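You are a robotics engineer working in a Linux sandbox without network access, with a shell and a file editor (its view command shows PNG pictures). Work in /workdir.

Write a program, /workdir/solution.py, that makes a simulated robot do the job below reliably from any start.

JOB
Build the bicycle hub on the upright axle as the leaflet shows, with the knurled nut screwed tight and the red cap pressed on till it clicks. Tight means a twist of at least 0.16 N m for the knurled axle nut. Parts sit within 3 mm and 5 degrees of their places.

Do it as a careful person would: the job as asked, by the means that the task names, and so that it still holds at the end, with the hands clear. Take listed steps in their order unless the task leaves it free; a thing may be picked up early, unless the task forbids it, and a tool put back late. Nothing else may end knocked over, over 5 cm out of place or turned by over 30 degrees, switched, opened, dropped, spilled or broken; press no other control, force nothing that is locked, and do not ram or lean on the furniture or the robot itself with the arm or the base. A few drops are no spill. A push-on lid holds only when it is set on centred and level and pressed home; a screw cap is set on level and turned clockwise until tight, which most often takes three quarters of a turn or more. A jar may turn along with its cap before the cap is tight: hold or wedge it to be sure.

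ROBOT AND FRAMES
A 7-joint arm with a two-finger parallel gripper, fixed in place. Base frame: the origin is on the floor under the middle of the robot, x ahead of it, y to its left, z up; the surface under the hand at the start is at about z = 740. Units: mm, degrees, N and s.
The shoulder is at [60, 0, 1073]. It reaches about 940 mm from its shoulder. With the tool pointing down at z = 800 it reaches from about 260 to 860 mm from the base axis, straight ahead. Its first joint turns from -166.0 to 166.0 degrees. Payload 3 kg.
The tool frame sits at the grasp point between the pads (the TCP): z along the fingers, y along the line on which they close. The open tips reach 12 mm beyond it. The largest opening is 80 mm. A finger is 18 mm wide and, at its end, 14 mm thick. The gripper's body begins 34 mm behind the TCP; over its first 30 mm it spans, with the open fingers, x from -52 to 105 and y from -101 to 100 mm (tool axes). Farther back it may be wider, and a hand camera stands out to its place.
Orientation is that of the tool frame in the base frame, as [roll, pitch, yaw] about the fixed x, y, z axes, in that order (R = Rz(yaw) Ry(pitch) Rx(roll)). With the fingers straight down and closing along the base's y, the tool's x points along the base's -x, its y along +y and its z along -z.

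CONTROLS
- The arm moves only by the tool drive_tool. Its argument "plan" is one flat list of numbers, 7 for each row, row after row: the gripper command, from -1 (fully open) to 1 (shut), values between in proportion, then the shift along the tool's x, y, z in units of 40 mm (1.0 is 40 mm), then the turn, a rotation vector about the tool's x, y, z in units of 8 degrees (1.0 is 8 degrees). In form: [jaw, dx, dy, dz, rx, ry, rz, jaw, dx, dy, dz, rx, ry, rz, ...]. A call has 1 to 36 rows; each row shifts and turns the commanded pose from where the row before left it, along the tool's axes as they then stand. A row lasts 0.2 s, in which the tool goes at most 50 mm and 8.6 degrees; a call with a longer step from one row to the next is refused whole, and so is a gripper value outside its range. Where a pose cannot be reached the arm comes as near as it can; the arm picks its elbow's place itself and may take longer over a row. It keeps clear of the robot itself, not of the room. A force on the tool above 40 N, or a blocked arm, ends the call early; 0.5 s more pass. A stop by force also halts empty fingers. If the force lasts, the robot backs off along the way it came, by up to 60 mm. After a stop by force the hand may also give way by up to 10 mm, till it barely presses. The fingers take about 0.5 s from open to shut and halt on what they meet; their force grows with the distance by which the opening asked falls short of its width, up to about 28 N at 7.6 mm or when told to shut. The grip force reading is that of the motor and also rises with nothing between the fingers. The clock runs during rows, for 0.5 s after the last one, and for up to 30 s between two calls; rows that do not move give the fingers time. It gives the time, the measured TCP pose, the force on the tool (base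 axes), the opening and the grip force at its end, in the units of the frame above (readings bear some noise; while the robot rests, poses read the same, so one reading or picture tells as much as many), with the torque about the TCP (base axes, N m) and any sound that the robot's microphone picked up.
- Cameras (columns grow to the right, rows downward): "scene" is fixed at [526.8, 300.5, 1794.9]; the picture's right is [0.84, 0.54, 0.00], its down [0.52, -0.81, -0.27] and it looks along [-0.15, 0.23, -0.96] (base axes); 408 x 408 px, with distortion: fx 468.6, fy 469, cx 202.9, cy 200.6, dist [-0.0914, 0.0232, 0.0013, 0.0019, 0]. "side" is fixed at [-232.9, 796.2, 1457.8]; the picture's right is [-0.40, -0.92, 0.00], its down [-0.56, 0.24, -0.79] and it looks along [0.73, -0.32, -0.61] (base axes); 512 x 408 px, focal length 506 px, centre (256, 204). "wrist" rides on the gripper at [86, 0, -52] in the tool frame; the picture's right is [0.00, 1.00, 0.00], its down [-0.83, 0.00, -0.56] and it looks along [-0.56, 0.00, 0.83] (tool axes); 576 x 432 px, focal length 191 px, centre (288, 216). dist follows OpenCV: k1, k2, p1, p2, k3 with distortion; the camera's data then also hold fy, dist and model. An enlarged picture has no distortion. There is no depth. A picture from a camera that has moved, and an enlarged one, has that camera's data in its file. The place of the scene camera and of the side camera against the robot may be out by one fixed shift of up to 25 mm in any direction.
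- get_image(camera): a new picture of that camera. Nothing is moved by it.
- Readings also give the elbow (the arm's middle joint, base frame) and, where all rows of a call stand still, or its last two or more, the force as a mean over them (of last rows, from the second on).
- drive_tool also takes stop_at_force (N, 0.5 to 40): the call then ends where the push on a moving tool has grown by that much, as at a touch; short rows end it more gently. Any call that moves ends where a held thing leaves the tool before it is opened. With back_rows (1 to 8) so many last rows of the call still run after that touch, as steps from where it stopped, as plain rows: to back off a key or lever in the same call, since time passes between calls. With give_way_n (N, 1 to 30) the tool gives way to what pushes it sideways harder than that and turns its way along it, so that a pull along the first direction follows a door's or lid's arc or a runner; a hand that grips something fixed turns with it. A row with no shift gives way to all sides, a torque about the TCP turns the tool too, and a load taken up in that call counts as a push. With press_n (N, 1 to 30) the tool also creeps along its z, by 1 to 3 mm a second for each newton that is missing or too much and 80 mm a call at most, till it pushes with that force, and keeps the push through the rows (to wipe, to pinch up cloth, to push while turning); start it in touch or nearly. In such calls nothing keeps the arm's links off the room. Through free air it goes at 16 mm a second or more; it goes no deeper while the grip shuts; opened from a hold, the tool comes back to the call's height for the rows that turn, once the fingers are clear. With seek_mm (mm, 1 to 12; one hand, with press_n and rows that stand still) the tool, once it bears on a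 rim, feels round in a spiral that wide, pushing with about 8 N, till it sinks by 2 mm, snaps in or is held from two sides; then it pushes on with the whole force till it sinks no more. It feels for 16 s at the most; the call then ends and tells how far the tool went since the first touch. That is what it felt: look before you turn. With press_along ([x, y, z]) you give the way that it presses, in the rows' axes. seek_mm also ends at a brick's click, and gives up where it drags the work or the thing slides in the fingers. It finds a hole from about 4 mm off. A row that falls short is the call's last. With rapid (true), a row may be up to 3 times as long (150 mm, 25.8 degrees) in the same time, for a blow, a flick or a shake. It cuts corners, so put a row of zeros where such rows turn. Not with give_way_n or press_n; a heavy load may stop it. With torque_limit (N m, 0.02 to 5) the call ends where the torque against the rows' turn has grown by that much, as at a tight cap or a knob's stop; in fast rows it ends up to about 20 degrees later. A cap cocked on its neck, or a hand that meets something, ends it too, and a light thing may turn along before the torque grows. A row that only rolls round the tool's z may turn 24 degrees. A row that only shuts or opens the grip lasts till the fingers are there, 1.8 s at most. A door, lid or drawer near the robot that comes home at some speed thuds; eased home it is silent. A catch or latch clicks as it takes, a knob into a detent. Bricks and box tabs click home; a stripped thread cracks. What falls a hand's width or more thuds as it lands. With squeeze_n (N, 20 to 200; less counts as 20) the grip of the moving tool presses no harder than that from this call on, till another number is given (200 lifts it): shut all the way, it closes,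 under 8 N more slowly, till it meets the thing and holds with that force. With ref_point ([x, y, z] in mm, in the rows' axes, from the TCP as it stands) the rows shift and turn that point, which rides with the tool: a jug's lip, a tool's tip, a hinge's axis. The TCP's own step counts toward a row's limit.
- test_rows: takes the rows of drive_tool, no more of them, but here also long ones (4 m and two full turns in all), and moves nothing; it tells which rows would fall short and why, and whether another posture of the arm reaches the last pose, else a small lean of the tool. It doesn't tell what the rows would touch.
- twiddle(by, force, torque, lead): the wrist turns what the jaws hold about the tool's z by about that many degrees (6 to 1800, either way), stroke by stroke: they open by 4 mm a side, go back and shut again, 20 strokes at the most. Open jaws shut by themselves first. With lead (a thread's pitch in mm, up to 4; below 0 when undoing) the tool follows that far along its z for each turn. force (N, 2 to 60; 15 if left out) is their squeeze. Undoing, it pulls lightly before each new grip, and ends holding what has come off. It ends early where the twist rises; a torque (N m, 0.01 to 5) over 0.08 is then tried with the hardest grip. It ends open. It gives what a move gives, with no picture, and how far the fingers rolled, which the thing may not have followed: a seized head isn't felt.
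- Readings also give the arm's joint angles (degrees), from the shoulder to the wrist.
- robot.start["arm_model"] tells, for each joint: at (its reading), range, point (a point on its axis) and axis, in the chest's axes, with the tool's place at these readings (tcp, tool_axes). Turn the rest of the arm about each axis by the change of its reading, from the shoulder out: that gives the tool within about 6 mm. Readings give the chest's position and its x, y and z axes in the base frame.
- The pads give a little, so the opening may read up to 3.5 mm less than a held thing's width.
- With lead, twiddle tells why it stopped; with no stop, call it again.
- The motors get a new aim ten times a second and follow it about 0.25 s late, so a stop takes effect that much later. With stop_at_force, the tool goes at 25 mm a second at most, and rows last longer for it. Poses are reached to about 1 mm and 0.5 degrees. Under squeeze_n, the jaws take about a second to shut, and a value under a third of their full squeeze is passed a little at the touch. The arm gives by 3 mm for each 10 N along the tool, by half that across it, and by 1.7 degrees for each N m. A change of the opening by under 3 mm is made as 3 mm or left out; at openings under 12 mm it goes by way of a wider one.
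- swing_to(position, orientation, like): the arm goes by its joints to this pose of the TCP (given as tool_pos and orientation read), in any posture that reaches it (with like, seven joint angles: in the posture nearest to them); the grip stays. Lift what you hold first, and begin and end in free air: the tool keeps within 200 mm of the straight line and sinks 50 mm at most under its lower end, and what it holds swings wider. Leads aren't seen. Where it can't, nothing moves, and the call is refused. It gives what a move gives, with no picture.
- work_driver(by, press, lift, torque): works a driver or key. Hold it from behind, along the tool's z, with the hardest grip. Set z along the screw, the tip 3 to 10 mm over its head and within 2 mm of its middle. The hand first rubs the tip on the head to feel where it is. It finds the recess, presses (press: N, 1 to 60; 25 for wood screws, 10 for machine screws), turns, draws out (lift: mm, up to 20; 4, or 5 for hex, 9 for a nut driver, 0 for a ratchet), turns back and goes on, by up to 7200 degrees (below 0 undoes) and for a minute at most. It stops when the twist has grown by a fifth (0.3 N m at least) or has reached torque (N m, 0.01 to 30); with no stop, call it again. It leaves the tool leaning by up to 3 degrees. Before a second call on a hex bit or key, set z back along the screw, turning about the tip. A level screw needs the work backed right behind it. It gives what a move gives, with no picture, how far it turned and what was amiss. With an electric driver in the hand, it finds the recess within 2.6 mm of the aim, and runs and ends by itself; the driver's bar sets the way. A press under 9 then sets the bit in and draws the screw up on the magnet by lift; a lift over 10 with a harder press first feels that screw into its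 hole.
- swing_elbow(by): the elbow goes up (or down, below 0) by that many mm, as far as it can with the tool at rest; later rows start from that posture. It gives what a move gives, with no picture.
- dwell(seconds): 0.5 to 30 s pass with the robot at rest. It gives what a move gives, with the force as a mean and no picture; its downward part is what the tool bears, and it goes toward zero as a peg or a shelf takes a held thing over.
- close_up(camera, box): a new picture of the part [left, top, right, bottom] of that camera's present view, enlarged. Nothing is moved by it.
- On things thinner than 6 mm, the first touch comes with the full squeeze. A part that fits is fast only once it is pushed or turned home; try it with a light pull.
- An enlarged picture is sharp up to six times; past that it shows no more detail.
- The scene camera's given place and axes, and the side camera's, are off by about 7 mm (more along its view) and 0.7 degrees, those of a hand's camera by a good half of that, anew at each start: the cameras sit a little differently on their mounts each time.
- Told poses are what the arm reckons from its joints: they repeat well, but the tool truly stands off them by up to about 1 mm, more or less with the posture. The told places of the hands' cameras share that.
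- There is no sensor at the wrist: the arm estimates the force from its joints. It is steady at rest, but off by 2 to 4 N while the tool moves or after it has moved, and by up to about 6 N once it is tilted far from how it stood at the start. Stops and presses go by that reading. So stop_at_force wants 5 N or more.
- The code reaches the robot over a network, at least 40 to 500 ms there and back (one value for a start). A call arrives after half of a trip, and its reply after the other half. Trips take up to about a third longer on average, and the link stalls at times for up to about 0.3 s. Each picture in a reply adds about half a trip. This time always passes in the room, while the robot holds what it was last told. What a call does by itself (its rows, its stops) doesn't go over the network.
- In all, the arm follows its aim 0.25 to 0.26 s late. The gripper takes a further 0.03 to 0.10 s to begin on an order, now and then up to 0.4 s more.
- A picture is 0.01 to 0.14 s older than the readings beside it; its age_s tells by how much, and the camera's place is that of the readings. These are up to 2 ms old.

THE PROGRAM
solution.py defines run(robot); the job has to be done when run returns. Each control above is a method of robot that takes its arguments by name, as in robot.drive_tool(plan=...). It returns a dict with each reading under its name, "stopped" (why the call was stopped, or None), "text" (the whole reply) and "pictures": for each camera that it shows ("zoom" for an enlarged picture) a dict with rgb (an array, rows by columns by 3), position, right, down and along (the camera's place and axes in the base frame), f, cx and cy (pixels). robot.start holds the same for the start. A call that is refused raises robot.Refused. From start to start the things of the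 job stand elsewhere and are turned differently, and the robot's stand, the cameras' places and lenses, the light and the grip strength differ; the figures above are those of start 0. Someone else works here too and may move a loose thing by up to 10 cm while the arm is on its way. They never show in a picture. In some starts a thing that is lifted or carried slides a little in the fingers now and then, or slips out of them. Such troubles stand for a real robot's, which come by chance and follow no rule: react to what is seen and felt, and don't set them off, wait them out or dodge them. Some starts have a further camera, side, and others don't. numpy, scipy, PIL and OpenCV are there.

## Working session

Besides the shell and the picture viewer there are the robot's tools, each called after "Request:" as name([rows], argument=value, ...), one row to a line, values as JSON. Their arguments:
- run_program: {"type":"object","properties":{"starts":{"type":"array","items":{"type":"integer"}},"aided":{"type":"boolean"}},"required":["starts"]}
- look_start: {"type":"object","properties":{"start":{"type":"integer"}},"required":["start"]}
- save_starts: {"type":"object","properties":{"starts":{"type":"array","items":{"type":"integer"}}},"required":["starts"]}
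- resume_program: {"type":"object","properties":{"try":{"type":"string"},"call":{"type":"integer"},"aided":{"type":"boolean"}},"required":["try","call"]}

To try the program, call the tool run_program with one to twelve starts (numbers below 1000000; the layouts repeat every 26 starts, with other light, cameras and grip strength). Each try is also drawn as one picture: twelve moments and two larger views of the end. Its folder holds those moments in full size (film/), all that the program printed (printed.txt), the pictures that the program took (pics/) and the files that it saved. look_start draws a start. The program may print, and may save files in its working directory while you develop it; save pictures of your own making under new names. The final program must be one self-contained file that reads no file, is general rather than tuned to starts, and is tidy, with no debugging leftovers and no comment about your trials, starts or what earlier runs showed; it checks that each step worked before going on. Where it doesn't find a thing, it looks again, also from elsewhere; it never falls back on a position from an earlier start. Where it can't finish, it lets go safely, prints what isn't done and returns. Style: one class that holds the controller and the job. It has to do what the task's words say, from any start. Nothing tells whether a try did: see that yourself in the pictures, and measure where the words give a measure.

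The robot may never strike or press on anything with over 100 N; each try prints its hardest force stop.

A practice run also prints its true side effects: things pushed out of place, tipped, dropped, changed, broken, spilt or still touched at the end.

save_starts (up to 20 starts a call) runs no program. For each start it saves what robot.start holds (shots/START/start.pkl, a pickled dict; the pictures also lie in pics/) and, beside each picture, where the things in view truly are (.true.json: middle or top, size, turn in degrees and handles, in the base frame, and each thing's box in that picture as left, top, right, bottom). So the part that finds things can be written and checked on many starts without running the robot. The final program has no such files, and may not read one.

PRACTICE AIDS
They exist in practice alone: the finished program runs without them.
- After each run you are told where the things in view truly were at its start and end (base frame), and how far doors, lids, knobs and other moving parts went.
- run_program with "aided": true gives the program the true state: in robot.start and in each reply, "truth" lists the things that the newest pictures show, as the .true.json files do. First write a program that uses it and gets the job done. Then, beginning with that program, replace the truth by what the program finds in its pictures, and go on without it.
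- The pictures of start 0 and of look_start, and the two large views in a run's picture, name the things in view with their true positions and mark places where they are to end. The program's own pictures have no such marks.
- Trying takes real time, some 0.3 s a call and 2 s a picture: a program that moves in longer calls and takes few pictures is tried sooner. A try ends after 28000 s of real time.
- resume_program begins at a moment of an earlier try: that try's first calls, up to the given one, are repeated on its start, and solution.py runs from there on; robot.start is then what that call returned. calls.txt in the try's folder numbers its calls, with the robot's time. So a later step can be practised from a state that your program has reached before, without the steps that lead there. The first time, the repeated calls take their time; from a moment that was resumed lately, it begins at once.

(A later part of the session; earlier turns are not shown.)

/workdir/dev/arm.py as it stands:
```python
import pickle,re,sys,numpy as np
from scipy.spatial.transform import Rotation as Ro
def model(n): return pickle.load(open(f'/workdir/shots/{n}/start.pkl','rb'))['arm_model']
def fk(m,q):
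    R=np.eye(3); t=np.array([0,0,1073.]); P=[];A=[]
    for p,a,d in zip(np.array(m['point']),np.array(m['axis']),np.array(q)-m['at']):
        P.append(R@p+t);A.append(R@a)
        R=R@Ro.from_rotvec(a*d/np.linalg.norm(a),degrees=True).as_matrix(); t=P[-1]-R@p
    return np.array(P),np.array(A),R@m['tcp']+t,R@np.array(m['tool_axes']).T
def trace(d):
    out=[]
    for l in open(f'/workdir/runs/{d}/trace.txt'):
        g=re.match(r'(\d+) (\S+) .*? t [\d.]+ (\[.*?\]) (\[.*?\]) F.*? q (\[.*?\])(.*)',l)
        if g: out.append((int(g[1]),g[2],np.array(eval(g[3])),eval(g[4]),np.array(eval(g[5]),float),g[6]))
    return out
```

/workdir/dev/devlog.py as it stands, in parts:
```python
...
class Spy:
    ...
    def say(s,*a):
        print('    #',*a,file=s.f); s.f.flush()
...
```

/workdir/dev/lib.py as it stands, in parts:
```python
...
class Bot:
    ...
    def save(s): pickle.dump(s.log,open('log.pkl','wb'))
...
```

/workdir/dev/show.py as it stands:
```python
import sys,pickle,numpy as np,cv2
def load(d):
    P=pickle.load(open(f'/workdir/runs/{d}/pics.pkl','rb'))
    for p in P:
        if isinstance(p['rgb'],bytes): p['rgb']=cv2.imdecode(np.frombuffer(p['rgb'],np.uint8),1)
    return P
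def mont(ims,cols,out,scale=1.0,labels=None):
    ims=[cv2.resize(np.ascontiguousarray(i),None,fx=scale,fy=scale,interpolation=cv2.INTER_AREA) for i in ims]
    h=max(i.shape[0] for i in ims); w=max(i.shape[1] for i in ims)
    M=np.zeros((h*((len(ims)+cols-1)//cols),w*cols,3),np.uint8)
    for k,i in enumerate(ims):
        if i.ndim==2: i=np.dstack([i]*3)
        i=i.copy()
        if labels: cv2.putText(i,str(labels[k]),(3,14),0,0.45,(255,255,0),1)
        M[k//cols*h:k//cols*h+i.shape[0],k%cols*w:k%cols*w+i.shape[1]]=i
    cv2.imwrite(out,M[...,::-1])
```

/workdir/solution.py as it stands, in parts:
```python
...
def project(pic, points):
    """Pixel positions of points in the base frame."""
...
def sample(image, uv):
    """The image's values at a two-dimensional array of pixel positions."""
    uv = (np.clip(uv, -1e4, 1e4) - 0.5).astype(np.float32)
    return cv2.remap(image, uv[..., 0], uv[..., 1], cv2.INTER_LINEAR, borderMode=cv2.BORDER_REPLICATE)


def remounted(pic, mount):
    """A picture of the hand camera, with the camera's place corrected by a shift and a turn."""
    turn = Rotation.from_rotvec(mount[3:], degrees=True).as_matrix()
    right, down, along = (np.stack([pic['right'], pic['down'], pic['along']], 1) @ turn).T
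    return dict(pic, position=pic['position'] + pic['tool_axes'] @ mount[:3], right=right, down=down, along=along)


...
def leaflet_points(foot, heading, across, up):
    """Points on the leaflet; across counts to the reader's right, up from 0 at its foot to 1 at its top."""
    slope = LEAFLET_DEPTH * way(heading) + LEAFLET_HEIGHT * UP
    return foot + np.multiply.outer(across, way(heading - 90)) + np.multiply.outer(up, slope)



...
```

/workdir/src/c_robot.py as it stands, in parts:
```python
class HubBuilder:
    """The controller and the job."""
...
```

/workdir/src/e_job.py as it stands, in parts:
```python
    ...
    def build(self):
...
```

Request:
run_program(starts=[85,52,53,54,55,56,57,58,60,61,62,63])

```text
start 85: the program ran to its end; ended at 825 s after 372 calls; force stops 0; side effects: none; picture: runs/030_start85/film.png
truly, at the start (base frame, mm): axle spacer middle [878.0, 56.0, 746.0], turned -119.0 degrees; sealed bearing middle [796.0, 189.0, 744.0], turned 71.0 degrees; hub shell middle [642.0, 250.0, 776.0], turned 129.0 degrees; sealed bearing middle [645.0, 9.0, 744.0], turned -153.0 degrees; axle spacer middle [761.0, -43.0, 746.0], turned 84.0 degrees; knurled axle nut middle [914.0, -106.0, 746.0], turned -163.0 degrees; axle end cap middle [778.0, -90.0, 747.0], turned 167.0 degrees
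truly, at the end (base frame, mm): axle spacer middle [770.0, 79.0, 869.0], turned -84.0 degrees; sealed bearing middle [770.0, 80.0, 792.0], turned 64.0 degrees; hub shell middle [770.0, 80.0, 825.0], turned 112.0 degrees; sealed bearing middle [770.0, 80.0, 858.0], turned -145.0 degrees; axle spacer middle [770.0, 80.0, 781.0], turned 94.0 degrees; knurled axle nut middle [770.0, 80.0, 882.0], turned -144.0 degrees; axle end cap middle [770.0, 80.0, 900.0], turned -176.0 degrees
The hub is built.

start 52: the program ran to its end; ended at 720 s after 326 calls; force stops 0; side effects: none; picture: runs/030_start52/film.png
truly, at the start (base frame, mm): axle spacer middle [353.0, 704.0, 746.0], turned 56.0 degrees; sealed bearing middle [581.0, 537.0, 744.0], turned 19.0 degrees; hub shell middle [240.0, 681.0, 776.0], turned 52.0 degrees; sealed bearing middle [782.0, 487.0, 744.0], turned 139.0 degrees; axle spacer middle [499.0, 388.0, 746.0], turned -140.0 degrees; knurled axle nut middle [356.0, 578.0, 746.0], turned -21.0 degrees; axle end cap middle [566.0, 315.0, 747.0], turned -123.0 degrees
truly, at the end (base frame, mm): axle spacer middle [453.0, 495.0, 869.0], turned 40.0 degrees; sealed bearing middle [452.0, 495.0, 792.0], turned 25.0 degrees; hub shell middle [453.0, 495.0, 825.0], turned 28.0 degrees; sealed bearing middle [453.0, 495.0, 858.0], turned 89.0 degrees; axle spacer middle [453.0, 495.0, 781.0], turned -128.0 degrees; knurled axle nut middle [452.0, 495.0, 882.0], turned -32.0 degrees; axle end cap middle [452.0, 495.0, 900.0], turned -104.0 degrees; leaflet middle [617.0, 749.0, 873.0], turned -56.0 degrees
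The hub is built.

start 53: the program ran to its end; ended at 754 s after 327 calls; force stops 0; side effects: none; picture: runs/030_start53/film.png
truly, at the start (base frame, mm): axle spacer middle [473.0, 161.0, 746.0], turned -6.0 degrees; sealed bearing middle [676.0, 76.0, 744.0], turned -44.0 degrees; hub shell middle [597.0, 375.0, 776.0], turned -23.0 degrees; sealed bearing middle [383.0, -118.0, 744.0], turned -2.0 degrees; axle spacer middle [627.0, -35.0, 746.0], turned -148.0 degrees; knurled axle nut middle [552.0, 188.0, 746.0], turned 153.0 degrees; axle end cap middle [538.0, -24.0, 747.0], turned -144.0 degrees
truly, at the end (base frame, mm): axle spacer middle [570.0, 80.0, 781.0], turned -18.0 degrees; sealed bearing middle [570.0, 80.0, 792.0], turned -48.0 degrees; hub shell middle [570.0, 80.0, 825.0], turned -49.0 degrees; sealed bearing middle [570.0, 80.0, 858.0], turned 27.0 degrees; axle spacer middle [570.0, 80.0, 868.0], turned -135.0 degrees; knurled axle nut middle [570.0, 80.0, 882.0], turned 145.0 degrees; axle end cap middle [570.0, 80.0, 900.0], turned -133.0 degrees
The hub is built.

start 54: the program ran to its end; ended at 673 s after 315 calls; force stops 0; side effects: none; picture: runs/030_start54/film.png
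truly, at the start (base frame, mm): axle spacer middle [445.0, 677.0, 746.0], turned -35.0 degrees; sealed bearing middle [476.0, 432.0, 744.0], turned 68.0 degrees; hub shell middle [356.0, 709.0, 776.0], turned -72.0 degrees; sealed bearing middle [509.0, 370.0, 744.0], turned -1.0 degrees; axle spacer middle [577.0, 569.0, 746.0], turned 15.0 degrees; knurled axle nut middle [558.0, 392.0, 746.0], turned -139.0 degrees; axle end cap middle [596.0, 487.0, 747.0], turned 71.0 degrees
truly, at the end (base frame, mm): axle spacer middle [488.0, 530.0, 781.0], turned -45.0 degrees; sealed bearing middle [488.0, 530.0, 792.0], turned 79.0 degrees; hub shell middle [488.0, 531.0, 825.0], turned -89.0 degrees; sealed bearing middle [488.0, 531.0, 858.0], turned 15.0 degrees; axle spacer middle [488.0, 531.0, 868.0], turned 64.0 degrees; knurled axle nut middle [488.0, 530.0, 882.0], turned -126.0 degrees; axle end cap middle [488.0, 530.0, 900.0], turned 79.0 degrees; leaflet middle [678.0, 738.0, 873.0], turned -51.0 degrees
The hub is built.

start 55: the program ran to its end; ended at 649 s after 297 calls; force stops 0; side effects: none; picture: runs/030_start55/film.png
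truly, at the start (base frame, mm): axle spacer middle [638.0, 381.0, 746.0], turned -177.0 degrees; sealed bearing middle [395.0, 593.0, 744.0], turned 162.0 degrees; hub shell middle [600.0, 511.0, 776.0], turned 143.0 degrees; sealed bearing middle [451.0, 342.0, 744.0], turned -15.0 degrees; axle spacer middle [767.0, 357.0, 746.0], turned -41.0 degrees; knurled axle nut middle [408.0, 479.0, 746.0], turned 97.0 degrees; axle end cap middle [509.0, 607.0, 747.0], turned 71.0 degrees
truly, at the end (base frame, mm): axle spacer middle [523.0, 495.0, 781.0], turned -166.0 degrees; sealed bearing middle [523.0, 495.0, 792.0], turned 140.0 degrees; hub shell middle [524.0, 496.0, 825.0], turned 145.0 degrees; sealed bearing middle [523.0, 495.0, 858.0], turned -10.0 degrees; axle spacer middle [523.0, 495.0, 868.0], turned -21.0 degrees; knurled axle nut middle [523.0, 495.0, 882.0], turned 92.0 degrees; axle end cap middle [523.0, 495.0, 900.0], turned 64.0 degrees; leaflet middle [701.0, 661.0, 873.0], turned -44.0 degrees
The hub is built.

start 56: the program ran to its end; ended at 722 s after 318 calls; force stops 0; side effects: none; picture: runs/030_start56/film.png
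truly, at the start (base frame, mm): axle spacer middle [554.0, 384.0, 746.0], turned 87.0 degrees; sealed bearing middle [491.0, 526.0, 744.0], turned 125.0 degrees; hub shell middle [694.0, 383.0, 776.0], turned 9.0 degrees; sealed bearing middle [855.0, 216.0, 744.0], turned 53.0 degrees; axle spacer middle [603.0, 201.0, 746.0], turned -166.0 degrees; knurled axle nut middle [778.0, 187.0, 746.0], turned -104.0 degrees; axle end cap middle [765.0, 359.0, 747.0], turned -55.0 degrees
truly, at the end (base frame, mm): axle spacer middle [665.0, 283.0, 869.0], turned 75.0 degrees; sealed bearing middle [664.0, 283.0, 792.0], turned 97.0 degrees; hub shell middle [664.0, 283.0, 825.0], turned 4.0 degrees; sealed bearing middle [664.0, 283.0, 858.0], turned 17.0 degrees; axle spacer middle [664.0, 283.0, 781.0], turned -163.0 degrees; knurled axle nut middle [665.0, 283.0, 882.0], turned -93.0 degrees; axle end cap middle [665.0, 283.0, 900.0], turned -58.0 degrees; leaflet middle [795.0, 540.0, 873.0], turned -44.0 degrees
The hub is built.

start 57: the program ran to its end; ended at 830 s after 358 calls; force stops 0; side effects: none; picture: runs/030_start57/film.png
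truly, at the start (base frame, mm): axle spacer middle [669.0, 100.0, 746.0], turned 14.0 degrees; sealed bearing middle [620.0, 177.0, 744.0], turned 177.0 degrees; hub shell middle [454.0, 15.0, 776.0], turned 61.0 degrees; sealed bearing middle [631.0, -229.0, 744.0], turned 46.0 degrees; axle spacer middle [702.0, -129.0, 746.0], turned -55.0 degrees; knurled axle nut middle [670.0, 50.0, 746.0], turned 29.0 degrees; axle end cap middle [558.0, -63.0, 747.0], turned -10.0 degrees
truly, at the end (base frame, mm): axle spacer middle [620.0, -70.0, 781.0], turned -3.0 degrees; sealed bearing middle [620.0, -70.0, 858.0], turned 152.0 degrees; hub shell middle [620.0, -70.0, 825.0], turned 52.0 degrees; sealed bearing middle [620.0, -70.0, 792.0], turned 57.0 degrees; axle spacer middle [620.0, -70.0, 868.0], turned -21.0 degrees; knurled axle nut middle [620.0, -70.0, 882.0], turned 17.0 degrees; axle end cap middle [620.0, -70.0, 900.0], turned -17.0 degrees; leaflet middle [839.0, -195.0, 873.0], turned -93.0 degrees
The hub is built.

start 58: the program ran to its end; ended at 632 s after 316 calls; force stops 0; side effects: none; picture: runs/030_start58/film.png
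truly, at the start (base frame, mm): axle spacer middle [495.0, -536.0, 746.0], turned -51.0 degrees; sealed bearing middle [678.0, -264.0, 744.0], turned -121.0 degrees; hub shell middle [630.0, -384.0, 776.0], turned 153.0 degrees; sealed bearing middle [552.0, -503.0, 744.0], turned 161.0 degrees; axle spacer middle [441.0, -558.0, 746.0], turned -24.0 degrees; knurled axle nut middle [324.0, -669.0, 746.0], turned 4.0 degrees; axle end cap middle [304.0, -349.0, 747.0], turned -169.0 degrees
truly, at the end (base frame, mm): axle spacer middle [460.0, -417.0, 869.0], turned -21.0 degrees; sealed bearing middle [460.0, -418.0, 858.0], turned -143.0 degrees; hub shell middle [460.0, -418.0, 825.0], turned 139.0 degrees; sealed bearing middle [460.0, -417.0, 792.0], turned 163.0 degrees; axle spacer middle [459.0, -417.0, 781.0], turned -9.0 degrees; knurled axle nut middle [460.0, -417.0, 882.0], turned 9.0 degrees; axle end cap middle [460.0, -417.0, 900.0], turned -161.0 degrees
The hub is built.

start 60: the program ran to its end; ended at 689 s after 340 calls; force stops 0; side effects: none; picture: runs/030_start60/film.png
truly, at the start (base frame, mm): axle spacer middle [603.0, 531.0, 746.0], turned 144.0 degrees; sealed bearing middle [692.0, 531.0, 744.0], turned -86.0 degrees; hub shell middle [613.0, 280.0, 776.0], turned 121.0 degrees; sealed bearing middle [692.0, 133.0, 744.0], turned 59.0 degrees; axle spacer middle [652.0, 386.0, 746.0], turned -108.0 degrees; knurled axle nut middle [476.0, 397.0, 746.0], turned -102.0 degrees; axle end cap middle [491.0, 208.0, 747.0], turned 64.0 degrees
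truly, at the end (base frame, mm): axle spacer middle [571.0, 430.0, 869.0], turned 139.0 degrees; sealed bearing middle [570.0, 430.0, 792.0], turned -97.0 degrees; hub shell middle [570.0, 430.0, 825.0], turned 134.0 degrees; sealed bearing middle [571.0, 430.0, 858.0], turned 91.0 degrees; axle spacer middle [570.0, 430.0, 781.0], turned -99.0 degrees; knurled axle nut middle [570.0, 430.0, 882.0], turned -103.0 degrees; axle end cap middle [570.0, 430.0, 900.0], turned 78.0 degrees; leaflet middle [829.0, 425.0, 873.0], turned -89.0 degrees
The hub is built.

start 61: the program ran to its end; ended at 667 s after 298 calls; force stops 0; side effects: none; picture: runs/030_start61/film.png
truly, at the start (base frame, mm): axle spacer middle [721.0, 136.0, 746.0], turned 41.0 degrees; sealed bearing middle [584.0, 260.0, 744.0], turned -43.0 degrees; hub shell middle [743.0, 216.0, 776.0], turned -169.0 degrees; sealed bearing middle [725.0, -66.0, 744.0], turned 71.0 degrees; axle spacer middle [767.0, 59.0, 746.0], turned -109.0 degrees; knurled axle nut middle [596.0, 363.0, 746.0], turned 31.0 degrees; axle end cap middle [523.0, 203.0, 747.0], turned -37.0 degrees
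truly, at the end (base frame, mm): axle spacer middle [620.0, 130.0, 781.0], turned 42.0 degrees; sealed bearing middle [620.0, 130.0, 792.0], turned -48.0 degrees; hub shell middle [620.0, 130.0, 825.0], turned -171.0 degrees; sealed bearing middle [620.0, 130.0, 858.0], turned 89.0 degrees; axle spacer middle [620.0, 130.0, 869.0], turned -100.0 degrees; knurled axle nut middle [620.0, 130.0, 882.0], turned 10.0 degrees; axle end cap middle [620.0, 130.0, 900.0], turned -51.0 degrees; leaflet middle [897.0, 26.0, 873.0], turned -91.0 degrees
The hub is built.

start 62: the program ran to its end; ended at 721 s after 345 calls; force stops 0; side effects: none; picture: runs/030_start62/film.png
truly, at the start (base frame, mm): axle spacer middle [478.0, 301.0, 746.0], turned -37.0 degrees; sealed bearing middle [422.0, 262.0, 744.0], turned 79.0 degrees; hub shell middle [656.0, 520.0, 776.0], turned -21.0 degrees; sealed bearing middle [678.0, 89.0, 744.0], turned -155.0 degrees; axle spacer middle [522.0, 51.0, 746.0], turned -137.0 degrees; knurled axle nut middle [602.0, 121.0, 746.0], turned -81.0 degrees; axle end cap middle [675.0, 221.0, 747.0], turned -54.0 degrees
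truly, at the end (base frame, mm): axle spacer middle [570.0, 230.0, 868.0], turned -55.0 degrees; sealed bearing middle [570.0, 230.0, 792.0], turned 68.0 degrees; hub shell middle [571.0, 230.0, 825.0], turned -38.0 degrees; sealed bearing middle [570.0, 230.0, 858.0], turned -139.0 degrees; axle spacer middle [570.0, 230.0, 781.0], turned -120.0 degrees; knurled axle nut middle [570.0, 230.0, 882.0], turned -69.0 degrees; axle end cap middle [570.0, 230.0, 900.0], turned -51.0 degrees; leaflet middle [864.0, 291.0, 873.0], turned -88.0 degrees
The hub is built.

start 63: the program ran to its end; ended at 628 s after 334 calls; force stops 0; side effects: none; picture: runs/030_start63/film.png
truly, at the start (base frame, mm): axle spacer middle [525.0, 314.0, 746.0], turned -58.0 degrees; sealed bearing middle [357.0, 422.0, 744.0], turned -65.0 degrees; hub shell middle [331.0, 702.0, 776.0], turned -61.0 degrees; sealed bearing middle [549.0, 449.0, 744.0], turned 99.0 degrees; axle spacer middle [345.0, 483.0, 746.0], turned 29.0 degrees; knurled axle nut middle [537.0, 570.0, 746.0], turned 26.0 degrees; axle end cap middle [624.0, 451.0, 747.0], turned 62.0 degrees
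truly, at the end (base frame, mm): axle spacer middle [453.0, 495.0, 868.0], turned -41.0 degrees; sealed bearing middle [453.0, 495.0, 858.0], turned -69.0 degrees; hub shell middle [453.0, 495.0, 825.0], turned -69.0 degrees; sealed bearing middle [453.0, 495.0, 792.0], turned 112.0 degrees; axle spacer middle [453.0, 495.0, 781.0], turned 5.0 degrees; knurled axle nut middle [453.0, 495.0, 882.0], turned 27.0 degrees; axle end cap middle [453.0, 495.0, 900.0], turned 76.0 degrees; leaflet middle [639.0, 720.0, 873.0], turned -39.0 degrees
The hub is built.
```

```bash
cd /workdir && python dev/s2.py 030; grep -h "tighten_nut" runs/030_start85/trace.txt | cut -c1-330; cat runs/030_start85/printed.txt | tail -5; ls runs/030_start85
```

```text
52 /SPA g t /BEA g t /SHE g r+0.6 t /BEA g(782,489;-157,-44,-44) g r+0.3 t /SPA g r+0.6 t /NUT g r+0.2 t /CAP g r+0.0s t- t
53 /SPA g t /BEA g t /SHE g r+0.2 t /BEA g g r+0.3 t /SPA g r+0.2 t /NUT g r+0.1 t /CAP g r-0.3s t
54 /SPA g(578,569;0,-2,-2) g t /BEA g t /SHE g r-0.1 t /BEA g r+0.0 t /SPA g r+0.0 t /NUT g r+0.5 t /CAP g r-0.5s t
55 /SPA g t /BEA g t /SHE g r+0.5 t /BEA g r+0.2 t /SPA g r+0.2 t /NUT g r-0.1 t /CAP g r-0.2s t
56 /SPA g t /BEA g(855,216;0,12,12) g t /SHE g r+0.1 t /BEA g r+0.1 t /SPA g r+0.2 t /NUT g r-0.3 t /CAP g r-0.1s t- t
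57 /SPA g(703,-129;7,-2,-2) g t /BEA g t /SHE g r+0.3 t /BEA g r-0.0 t /SPA g g r+0.2 t /NUT g r-0.0 t /CAP g(559,-63;8,25,25) g r-0.2s t
58 /SPA g SLIP48 t- t- t- g seek t /BEA g t /SHE g r+0.3 t /BEA g r+0.4 t /SPA g r+0.6 t /NUT g r-0.2 t /CAP g seek r-0.1s t
60 /SPA g t /BEA g(692,531;120,-22,-22) SLIP77 g t /SHE g r+0.7 t /BEA g g r+0.5 t /SPA g r+0.5 t /NUT g r-0.0 t /CAP g r-0.1s t
61 /SPA g t /BEA g t /SHE g r+0.4 t /BEA g r+0.7 t /SPA g r+0.7 t /NUT g r-0.2 t /CAP g r-0.4s t
62 /SPA g g t /BEA g t /SHE g r+0.5 t /BEA g r+0.1 t /SPA g r+0.2 t /NUT g r-0.1 t /CAP g seek r-0.2s t
63 /SPA g t /BEA g t /SHE g r+0.2 t /BEA g r+0.2 t /SPA g r+0.2 t /NUT g r-0.3 t /CAP g r-0.2s t
85 /SPA g(879,56;-157,-22,-22) g t /BEA g t /SHE g r+0.4 t /BEA g r+0.5 t(0.83) /SPA g(878,56;144,-2,-2) g r+0.5 t /NUT g(916,-106;0,25,25) SLIP267 g(906,-106;0,25,25) g r+0.3 t(0.73) /CAP g r-0.2s t(0.91)
318 go<tighten_nut<drive_home 4  t 568.3 [770.7, 79.3, 935.8] [-180, 0, -174] F [0, 1, 0] w 42.4 q [1, 37, 6, 85, -5, 58, 3]  
319 lower<tighten_nut<drive_home 14 [8] t 571.9 [770.4, 79.2, 901.2] [180, 0, -174] F [2, 0, 0] w 42.4 q [1, 40, 6, 85, -5, 55, 2]  
320 tighten_nut<drive_home 0 [540, 25, 0.2, 1.75] t 611.3 [771.3, 79.4, 898.3] [180, 0, -174] F [1, 0, 0] w 41.8 q [3, 40, 4, 85, -3, 55, 1]  ['fingers rolled: 540.0', 'strokes: 5']
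321 tighten_nut<drive_home 0 [540, 25, 0.2, 1.75] t 650.1 [770.2, 79.3, 894.8] [179, 0, -174] F [2, 0, 0] w 41.8 q [4, 40, 3, 86, -2, 54, 1]  ['fingers rolled: 540.0', 'strokes: 5']
322 tighten_nut<drive_home 0 [540, 25, 0.2, 1.75] t 689.9 [770.7, 79.2, 892.0] [179, 0, -175] F [2, 1, 0] w 41.8 q [4, 41, 3, 85, -1, 54, 2]  ['fingers rolled: 540.0', 'strokes: 5']
323 tighten_nut<drive_home 0 [540, 25, 0.2, 1.75] t 736.6 [770.5, 79.7, 889.2] [179, 1, -108] F [1, 1, -1] w 41.8 q [-5, 42, 15, 85, -11, 54, -60] the twist at the wrist rose to the torque asked for ['fingers rolled: 496.0', 'strokes: 6']
324 tighten_nut<drive_home 0 [540, 25, 0.2, 1.75] t 748.7 [770.5, 79.7, 889.0] [180, 1, -111] F [1, 0, -1] w 41.8 q [-5, 42, 14, 86, -10, 54, -57] the twist at the wrist rose to the torque asked for ['fingers rolled: 2.0', 'strokes: 2']
325 set_jaws<tighten_nut<drive_home 4  t 750.5 [770.5, 79.7, 889.0] [180, 1, -111] F [1, 0, -1] w 26.5 q [-5, 42, 14, 86, -10, 54, -57]  
326 tighten_nut<drive_home 5  t 752.3 [770.6, 79.8, 889.0] [180, 1, -119] F [2, 0, -1] w 26.7 q [-4, 42, 13, 86, -9, 54, -50]  
327 set_jaws<tighten_nut<drive_home 4  t 754.0 [770.6, 79.8, 889.0] [180, 1, -119] F [2, 0, -1] w 42.6 q [-4, 42, 12, 86, -9, 54, -50]  
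The hub is built.
calls.txt
film
film.png
pics
pics.pkl
printed.txt
solution.py
trace.txt
```

View /workdir/runs/030_start85/film.png

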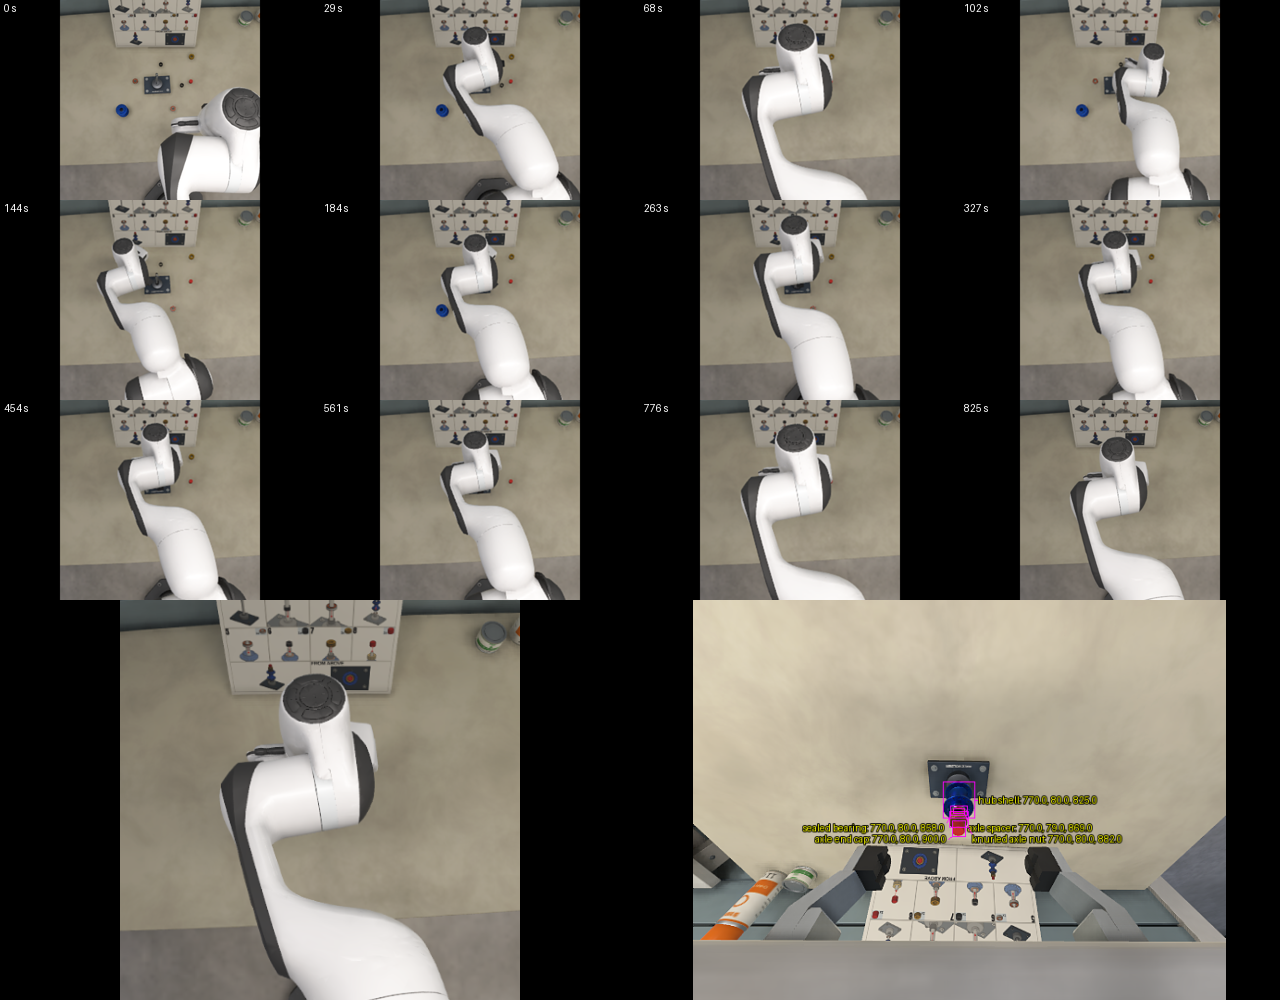

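```bash
cd /workdir && sed -n '318,330p' runs/030_start85/calls.txt | cut -c1-260; grep -n -i "crack\|strip" runs/030*/trace.txt | head -3; grep -rn -i "moment" runs/*/trace.txt | head -5 | cut -c1-250; cat src/z_exp.py; cat src/z_e1.py | head -40
```

```text
318 568.3 s drive_tool
319 571.9 s drive_tool
320 611.3 s twiddle
321 650.1 s twiddle
322 689.9 s twiddle
323 736.6 s twiddle
324 748.7 s twiddle
325 750.5 s drive_tool
326 752.3 s drive_tool
327 754.0 s drive_tool
328 755.6 s drive_tool
329 757.4 s drive_tool
330 758.8 s drive_tool
runs/009_start13/trace.txt:127:    # 0.2, 2.4] | mean force: [-0.25, 0.11, 2.4] | moment: [-0.08, 0.01, 0.12] | width: 0.0 | grasp_force: 22.4 | joint angles: [-19.6, 9.5, 28.2, 133.7, -7.0, 38.2, 14.1] | elbow: [190.2, -5.1, 1373.0] | chest position
runs/010_start13/trace.txt:122:    # : [179.6, 0.4, 89.5] | contact_force: [-0.8, 0.1, 0.4] | mean force: [-0.83, 0.2, 0.37] | moment: [-0.25, -0.16, 0.09] | width: 41.9 | grasp_force: 0.1 | joint angles: [8.6, 10.5, 0.5, 134.4, -0.9, 34.7, 100.3] | 
runs/010_start13/trace.txt:126:    # 79.8, 0.8, 89.2] | contact_force: [-0.6, -0.1, -1.0] | mean force: [-0.77, -0.02, -0.95] | moment: [0.08, -0.31, 0.08] | width: 41.9 | grasp_force: 0.0 | joint angles: [14.4, 11.3, -5.2, 134.0, 0.5, 35.1, 99.6] | 
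runs/010_start13/trace.txt:130:    # : [-1.92, -0.36, -0.51] | moment: [0.03, -0.18, 0.01] | width: 41.9 | grasp_force: 0.1 | joint angles: [-2.6, 11.6, 11.3, 134.1, -4.6, 34.9, -51.8] | elbow: [203.0, 10.0, 1366.0] | chest position: [0.2, 0.0, 1073.
runs/011_start13/trace.txt:1:    # ['stopped', 'text', 'time', 'tool_pos', 'orientation', 'contact_force', 'mean force', 'moment', 'width', 'grasp_force', 'joint angles', 'elbow', 'chest position', 'chest axes', 'stops so far', 'truth', 'pictures']

def restore(robot, run, n):
    spy = Spy(robot); spy.owner = b = HubBuilder.__new__(HubBuilder)
    spy.start = dict(robot.dwell(seconds=0.5), arm_model=_pk.load(open(f'/workdir/shots/{int(run.split("start")[1])%26}/start.pkl','rb'))['arm_model'])
    b.fitted=[]; b.loose=[]
    b.__init__(spy)
    p=[p for p in _pk.load(open(f'/workdir/runs/{run}/pics.pkl','rb')) if p['n']<=n][-1]
    b.mount=p['mount']
    for k,v in p['state'].items(): setattr(b,k,v)
    b.tip=b.axle.copy(); b.loose=[Part(*x) for x in p['loose']]; b.fitted=[Part(*x) for x in p['fitted']]
    b.jaw=1-b.width/40
    return spy,b

def restore(robot, run, n):
    spy = Spy(robot); spy.owner = b = HubBuilder.__new__(HubBuilder)
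    spy.start = dict(robot.dwell(seconds=0.5), arm_model=_pk.load(open(f'/workdir/shots/{int(run.split("start")[1])%26}/start.pkl','rb'))['arm_model'])
    b.fitted=[]; b.loose=[]
    b.__init__(spy)
    p=[p for p in _pk.load(open(f'/workdir/runs/{run}/pics.pkl','rb')) if p['n']<=n][-1]
    b.mount=p['mount']
    for k,v in p['state'].items(): setattr(b,k,v)
    b.tip=b.axle.copy(); b.loose=[Part(*x) for x in p['loose']]; b.fitted=[Part(*x) for x in p['fitted']]
    b.jaw=1-b.width/40
    return spy,b
def run(robot):
    spy,b=restore(robot,'027_start41',35)
    try:
        for kind,back,left,tip in (('spacer',0,52,0),('spacer',36,-15,0),('spacer',0,-50,1)):
            b.survey(); print('seen',[(p.kind,((p.centre-b.axle)[:2]@turn2(b.facing)).round(),p.axis.round(1)) for p in b.loose if p.kind=='spacer'])
            print('true',[(((t['centre']-b.axle)[:2]@turn2(b.facing)).round(),t['tilt']) for t in spy.truth if 'spacer' in t['name']])
            spot=b.over_axle(10+6.5,back,left).pos; ghost=Part(kind,spot,UP)
            ok=b.fetch(kind); print('fetched',ok)
            if not ok: continue
            for g in b.grips(ghost,[]):
                if g.off==(0,0,0) and (abs(g.pose.lean)<=18 if not tip else g.pose.lean<=-44) and b.can_descend(g.pose,85): break
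            print('put',g.pose.lean); b.go(raised(g.pose,85)); b.lower(raised(g.pose,4),6); b.let_go(10); b.rise(b.pos[2]+90)
        b.survey(); print('seen',[(p.kind,((p.centre-b.axle)[:2]@turn2(b.facing)).round(),p.axis.round(1)) for p in b.loose if p.kind=='spacer'])
        print('true',[(((t['centre']-b.axle)[:2]@turn2(b.facing)).round(),t['tilt']) for t in spy.truth if 'spacer' in t['name']])
        print(b.fetch('spacer'))
    finally: spy.close()
```

```bash
cd /workdir && cat > /tmp/job.py <<'E'
def run(robot):
    r=robot.dwell(seconds=1); print('idle',r['moment'],r['orientation'])
    r=robot.drive_tool(plan=[1,0,0,0,0,0,0]*5); print('shut',r['moment'],r['orientation'],r['width'])
    for sign in (1,-1):
        for k in range(5 if sign>0 else 14):
            r=robot.drive_tool(plan=[1,0,0,0,0,0,0.12*sign]+[1,0,0,0,0,0,0]*3); print(sign,r['moment'][2],r['orientation'][2],r['tool_pos'][2],r.get('heard',''))
    robot.drive_tool(plan=[-0.1,0,0,0,0,0,0]*5)
E
cp solution.py /tmp/dev_solution.py; cp /tmp/job.py solution.py
```

```text
(no output)
```

Request:
resume_program(try="030_start85", call=327)

```text
start 85: the program ran to its end; ended at 790 s after 22 calls; force stops 0; side effects: none; picture: runs/031_start85/film.png
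truly, at the start (base frame, mm): axle spacer middle [878.0, 56.0, 746.0], turned -119.0 degrees; sealed bearing middle [796.0, 189.0, 744.0], turned 71.0 degrees; hub shell middle [642.0, 250.0, 776.0], turned 129.0 degrees; sealed bearing middle [645.0, 9.0, 744.0], turned -153.0 degrees; axle spacer middle [761.0, -43.0, 746.0], turned 84.0 degrees; knurled axle nut middle [914.0, -106.0, 746.0], turned -163.0 degrees; axle end cap middle [778.0, -90.0, 747.0], turned 167.0 degrees
truly, at the end (base frame, mm): axle spacer middle [770.0, 79.0, 869.0], turned -84.0 degrees; sealed bearing middle [770.0, 80.0, 792.0], turned 64.0 degrees; hub shell middle [770.0, 80.0, 825.0], turned 112.0 degrees; sealed bearing middle [770.0, 80.0, 858.0], turned -145.0 degrees; axle spacer middle [770.0, 80.0, 781.0], turned 94.0 degrees; knurled axle nut middle [770.0, 80.0, 882.0], turned -142.0 degrees; axle end cap middle [778.0, -90.0, 747.0], turned 167.0 degrees; leaflet middle [1077.0, 74.0, 873.0], turned -93.0 degrees
idle [-0.06, 0.29, 0.08] [179.6, 0.9, -119.1]
shut [-0.07, 0.29, 0.1] [179.6, 0.9, -119.1] 26.7
1 0.44 -119.5 888.9 
1 0.43 -120.4 888.9 
1 0.39 -121.6 888.9 
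1 0.38 -122.6 888.9 
1 0.48 -123.5 888.9 
-1 0.03 -123.3 888.9 
-1 -0.01 -122.5 888.9 
-1 0.12 -121.6 888.9 
-1 0.04 -120.6 888.9 
-1 0.03 -119.7 888.9 
-1 0.18 -118.4 888.9 
-1 0.21 -117.4 888.9 
-1 0.17 -116.4 888.9 
-1 0.08 -115.5 888.9 
-1 0.09 -114.7 888.9 
-1 0.05 -114.0 888.9 
-1 -0.02 -113.0 888.9 
-1 -0.08 -112.1 888.9 
-1 -0.2 -111.2 888.9
```

```bash
cd /workdir && cp /tmp/dev_solution.py solution.py && cat > /tmp/lf.py <<'E'
exec(open('/workdir/dev/off.py').read())
from PIL import Image
ims=[]
for n in (52,57,61,85):
    P=load(f'030_start{n}'); p=[p for p in P if 'find_leaflet' in p['who']][-1]; st=[q for q in P if 'survey' in q['who']][0]['state']
    pic=remounted(p,p['mount']); a,u=np.meshgrid(np.linspace(-215,215,640),np.linspace(1.02,-0.02,450))
    ims.append(sample(pic['rgb'],project(pic,leaflet_points(*st['leaflet'],a,u))))
Image.fromarray(np.vstack([np.hstack(ims[:2]),np.hstack(ims[2:])])).save('/workdir/dev/leaflets.png')
E
python /tmp/lf.py
```

```text
(no output)
```

View /workdir/dev/leaflets.png

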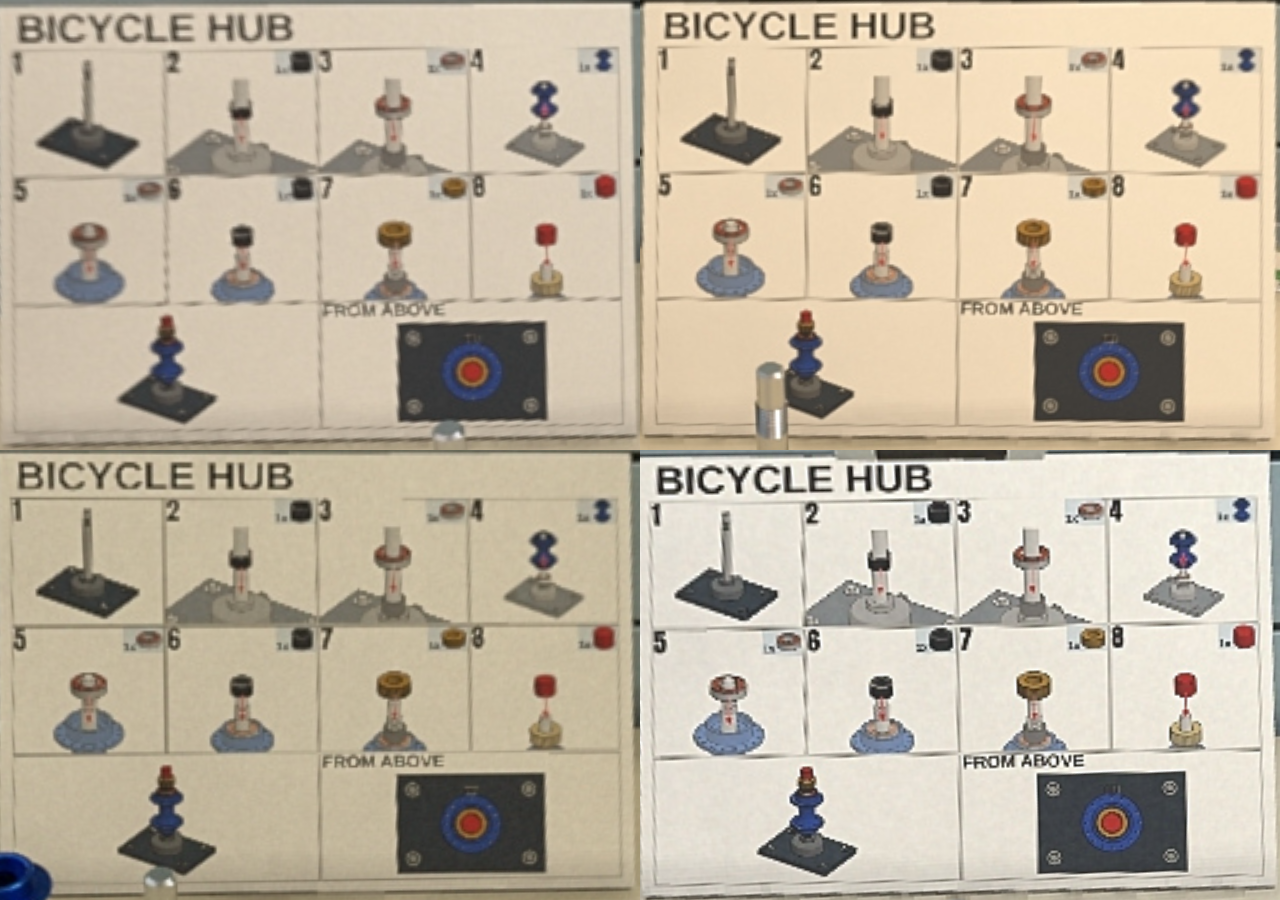

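```bash
cd /workdir && python - <<'E'
s=''.join(open(f'src/{f}.py').read() for f in ('a_head','b_vision','c_robot','d_look','e_job'))
s=''.join(l for l in s.splitlines(True) if 'self.robot.say(' not in l)
s+='''

def run(robot):
    HubBuilder(robot).build()
'''
open('src/final.py','w').write(s)
E
python -m pyflakes src/final.py 2>&1 | head; python -m pycodestyle --version; awk 'length>120 {print NR": "length}' src/final.py | tr '\n' ' '; wc -l src/final.py; grep -c . src/final.py
```

```text
python3.13: No module named pyflakes
56: 137 59: 122 66: 135 71: 134 152: 121 241: 127 342: 121 350: 125 351: 121 386: 121 393: 133 404: 140 437: 133 564: 124 596: 123 619: 127 633: 123 645: 126 668: 122 746: 127 779: 132 791: 131 811: 123 822: 126 830: 121 865: 126 875: 121 887: 135 893: 130 896: 136 901: 126 913: 131 946: 129 1051: 128 1196 src/final.py
1008
python3.13: No module named pycodestyle
```

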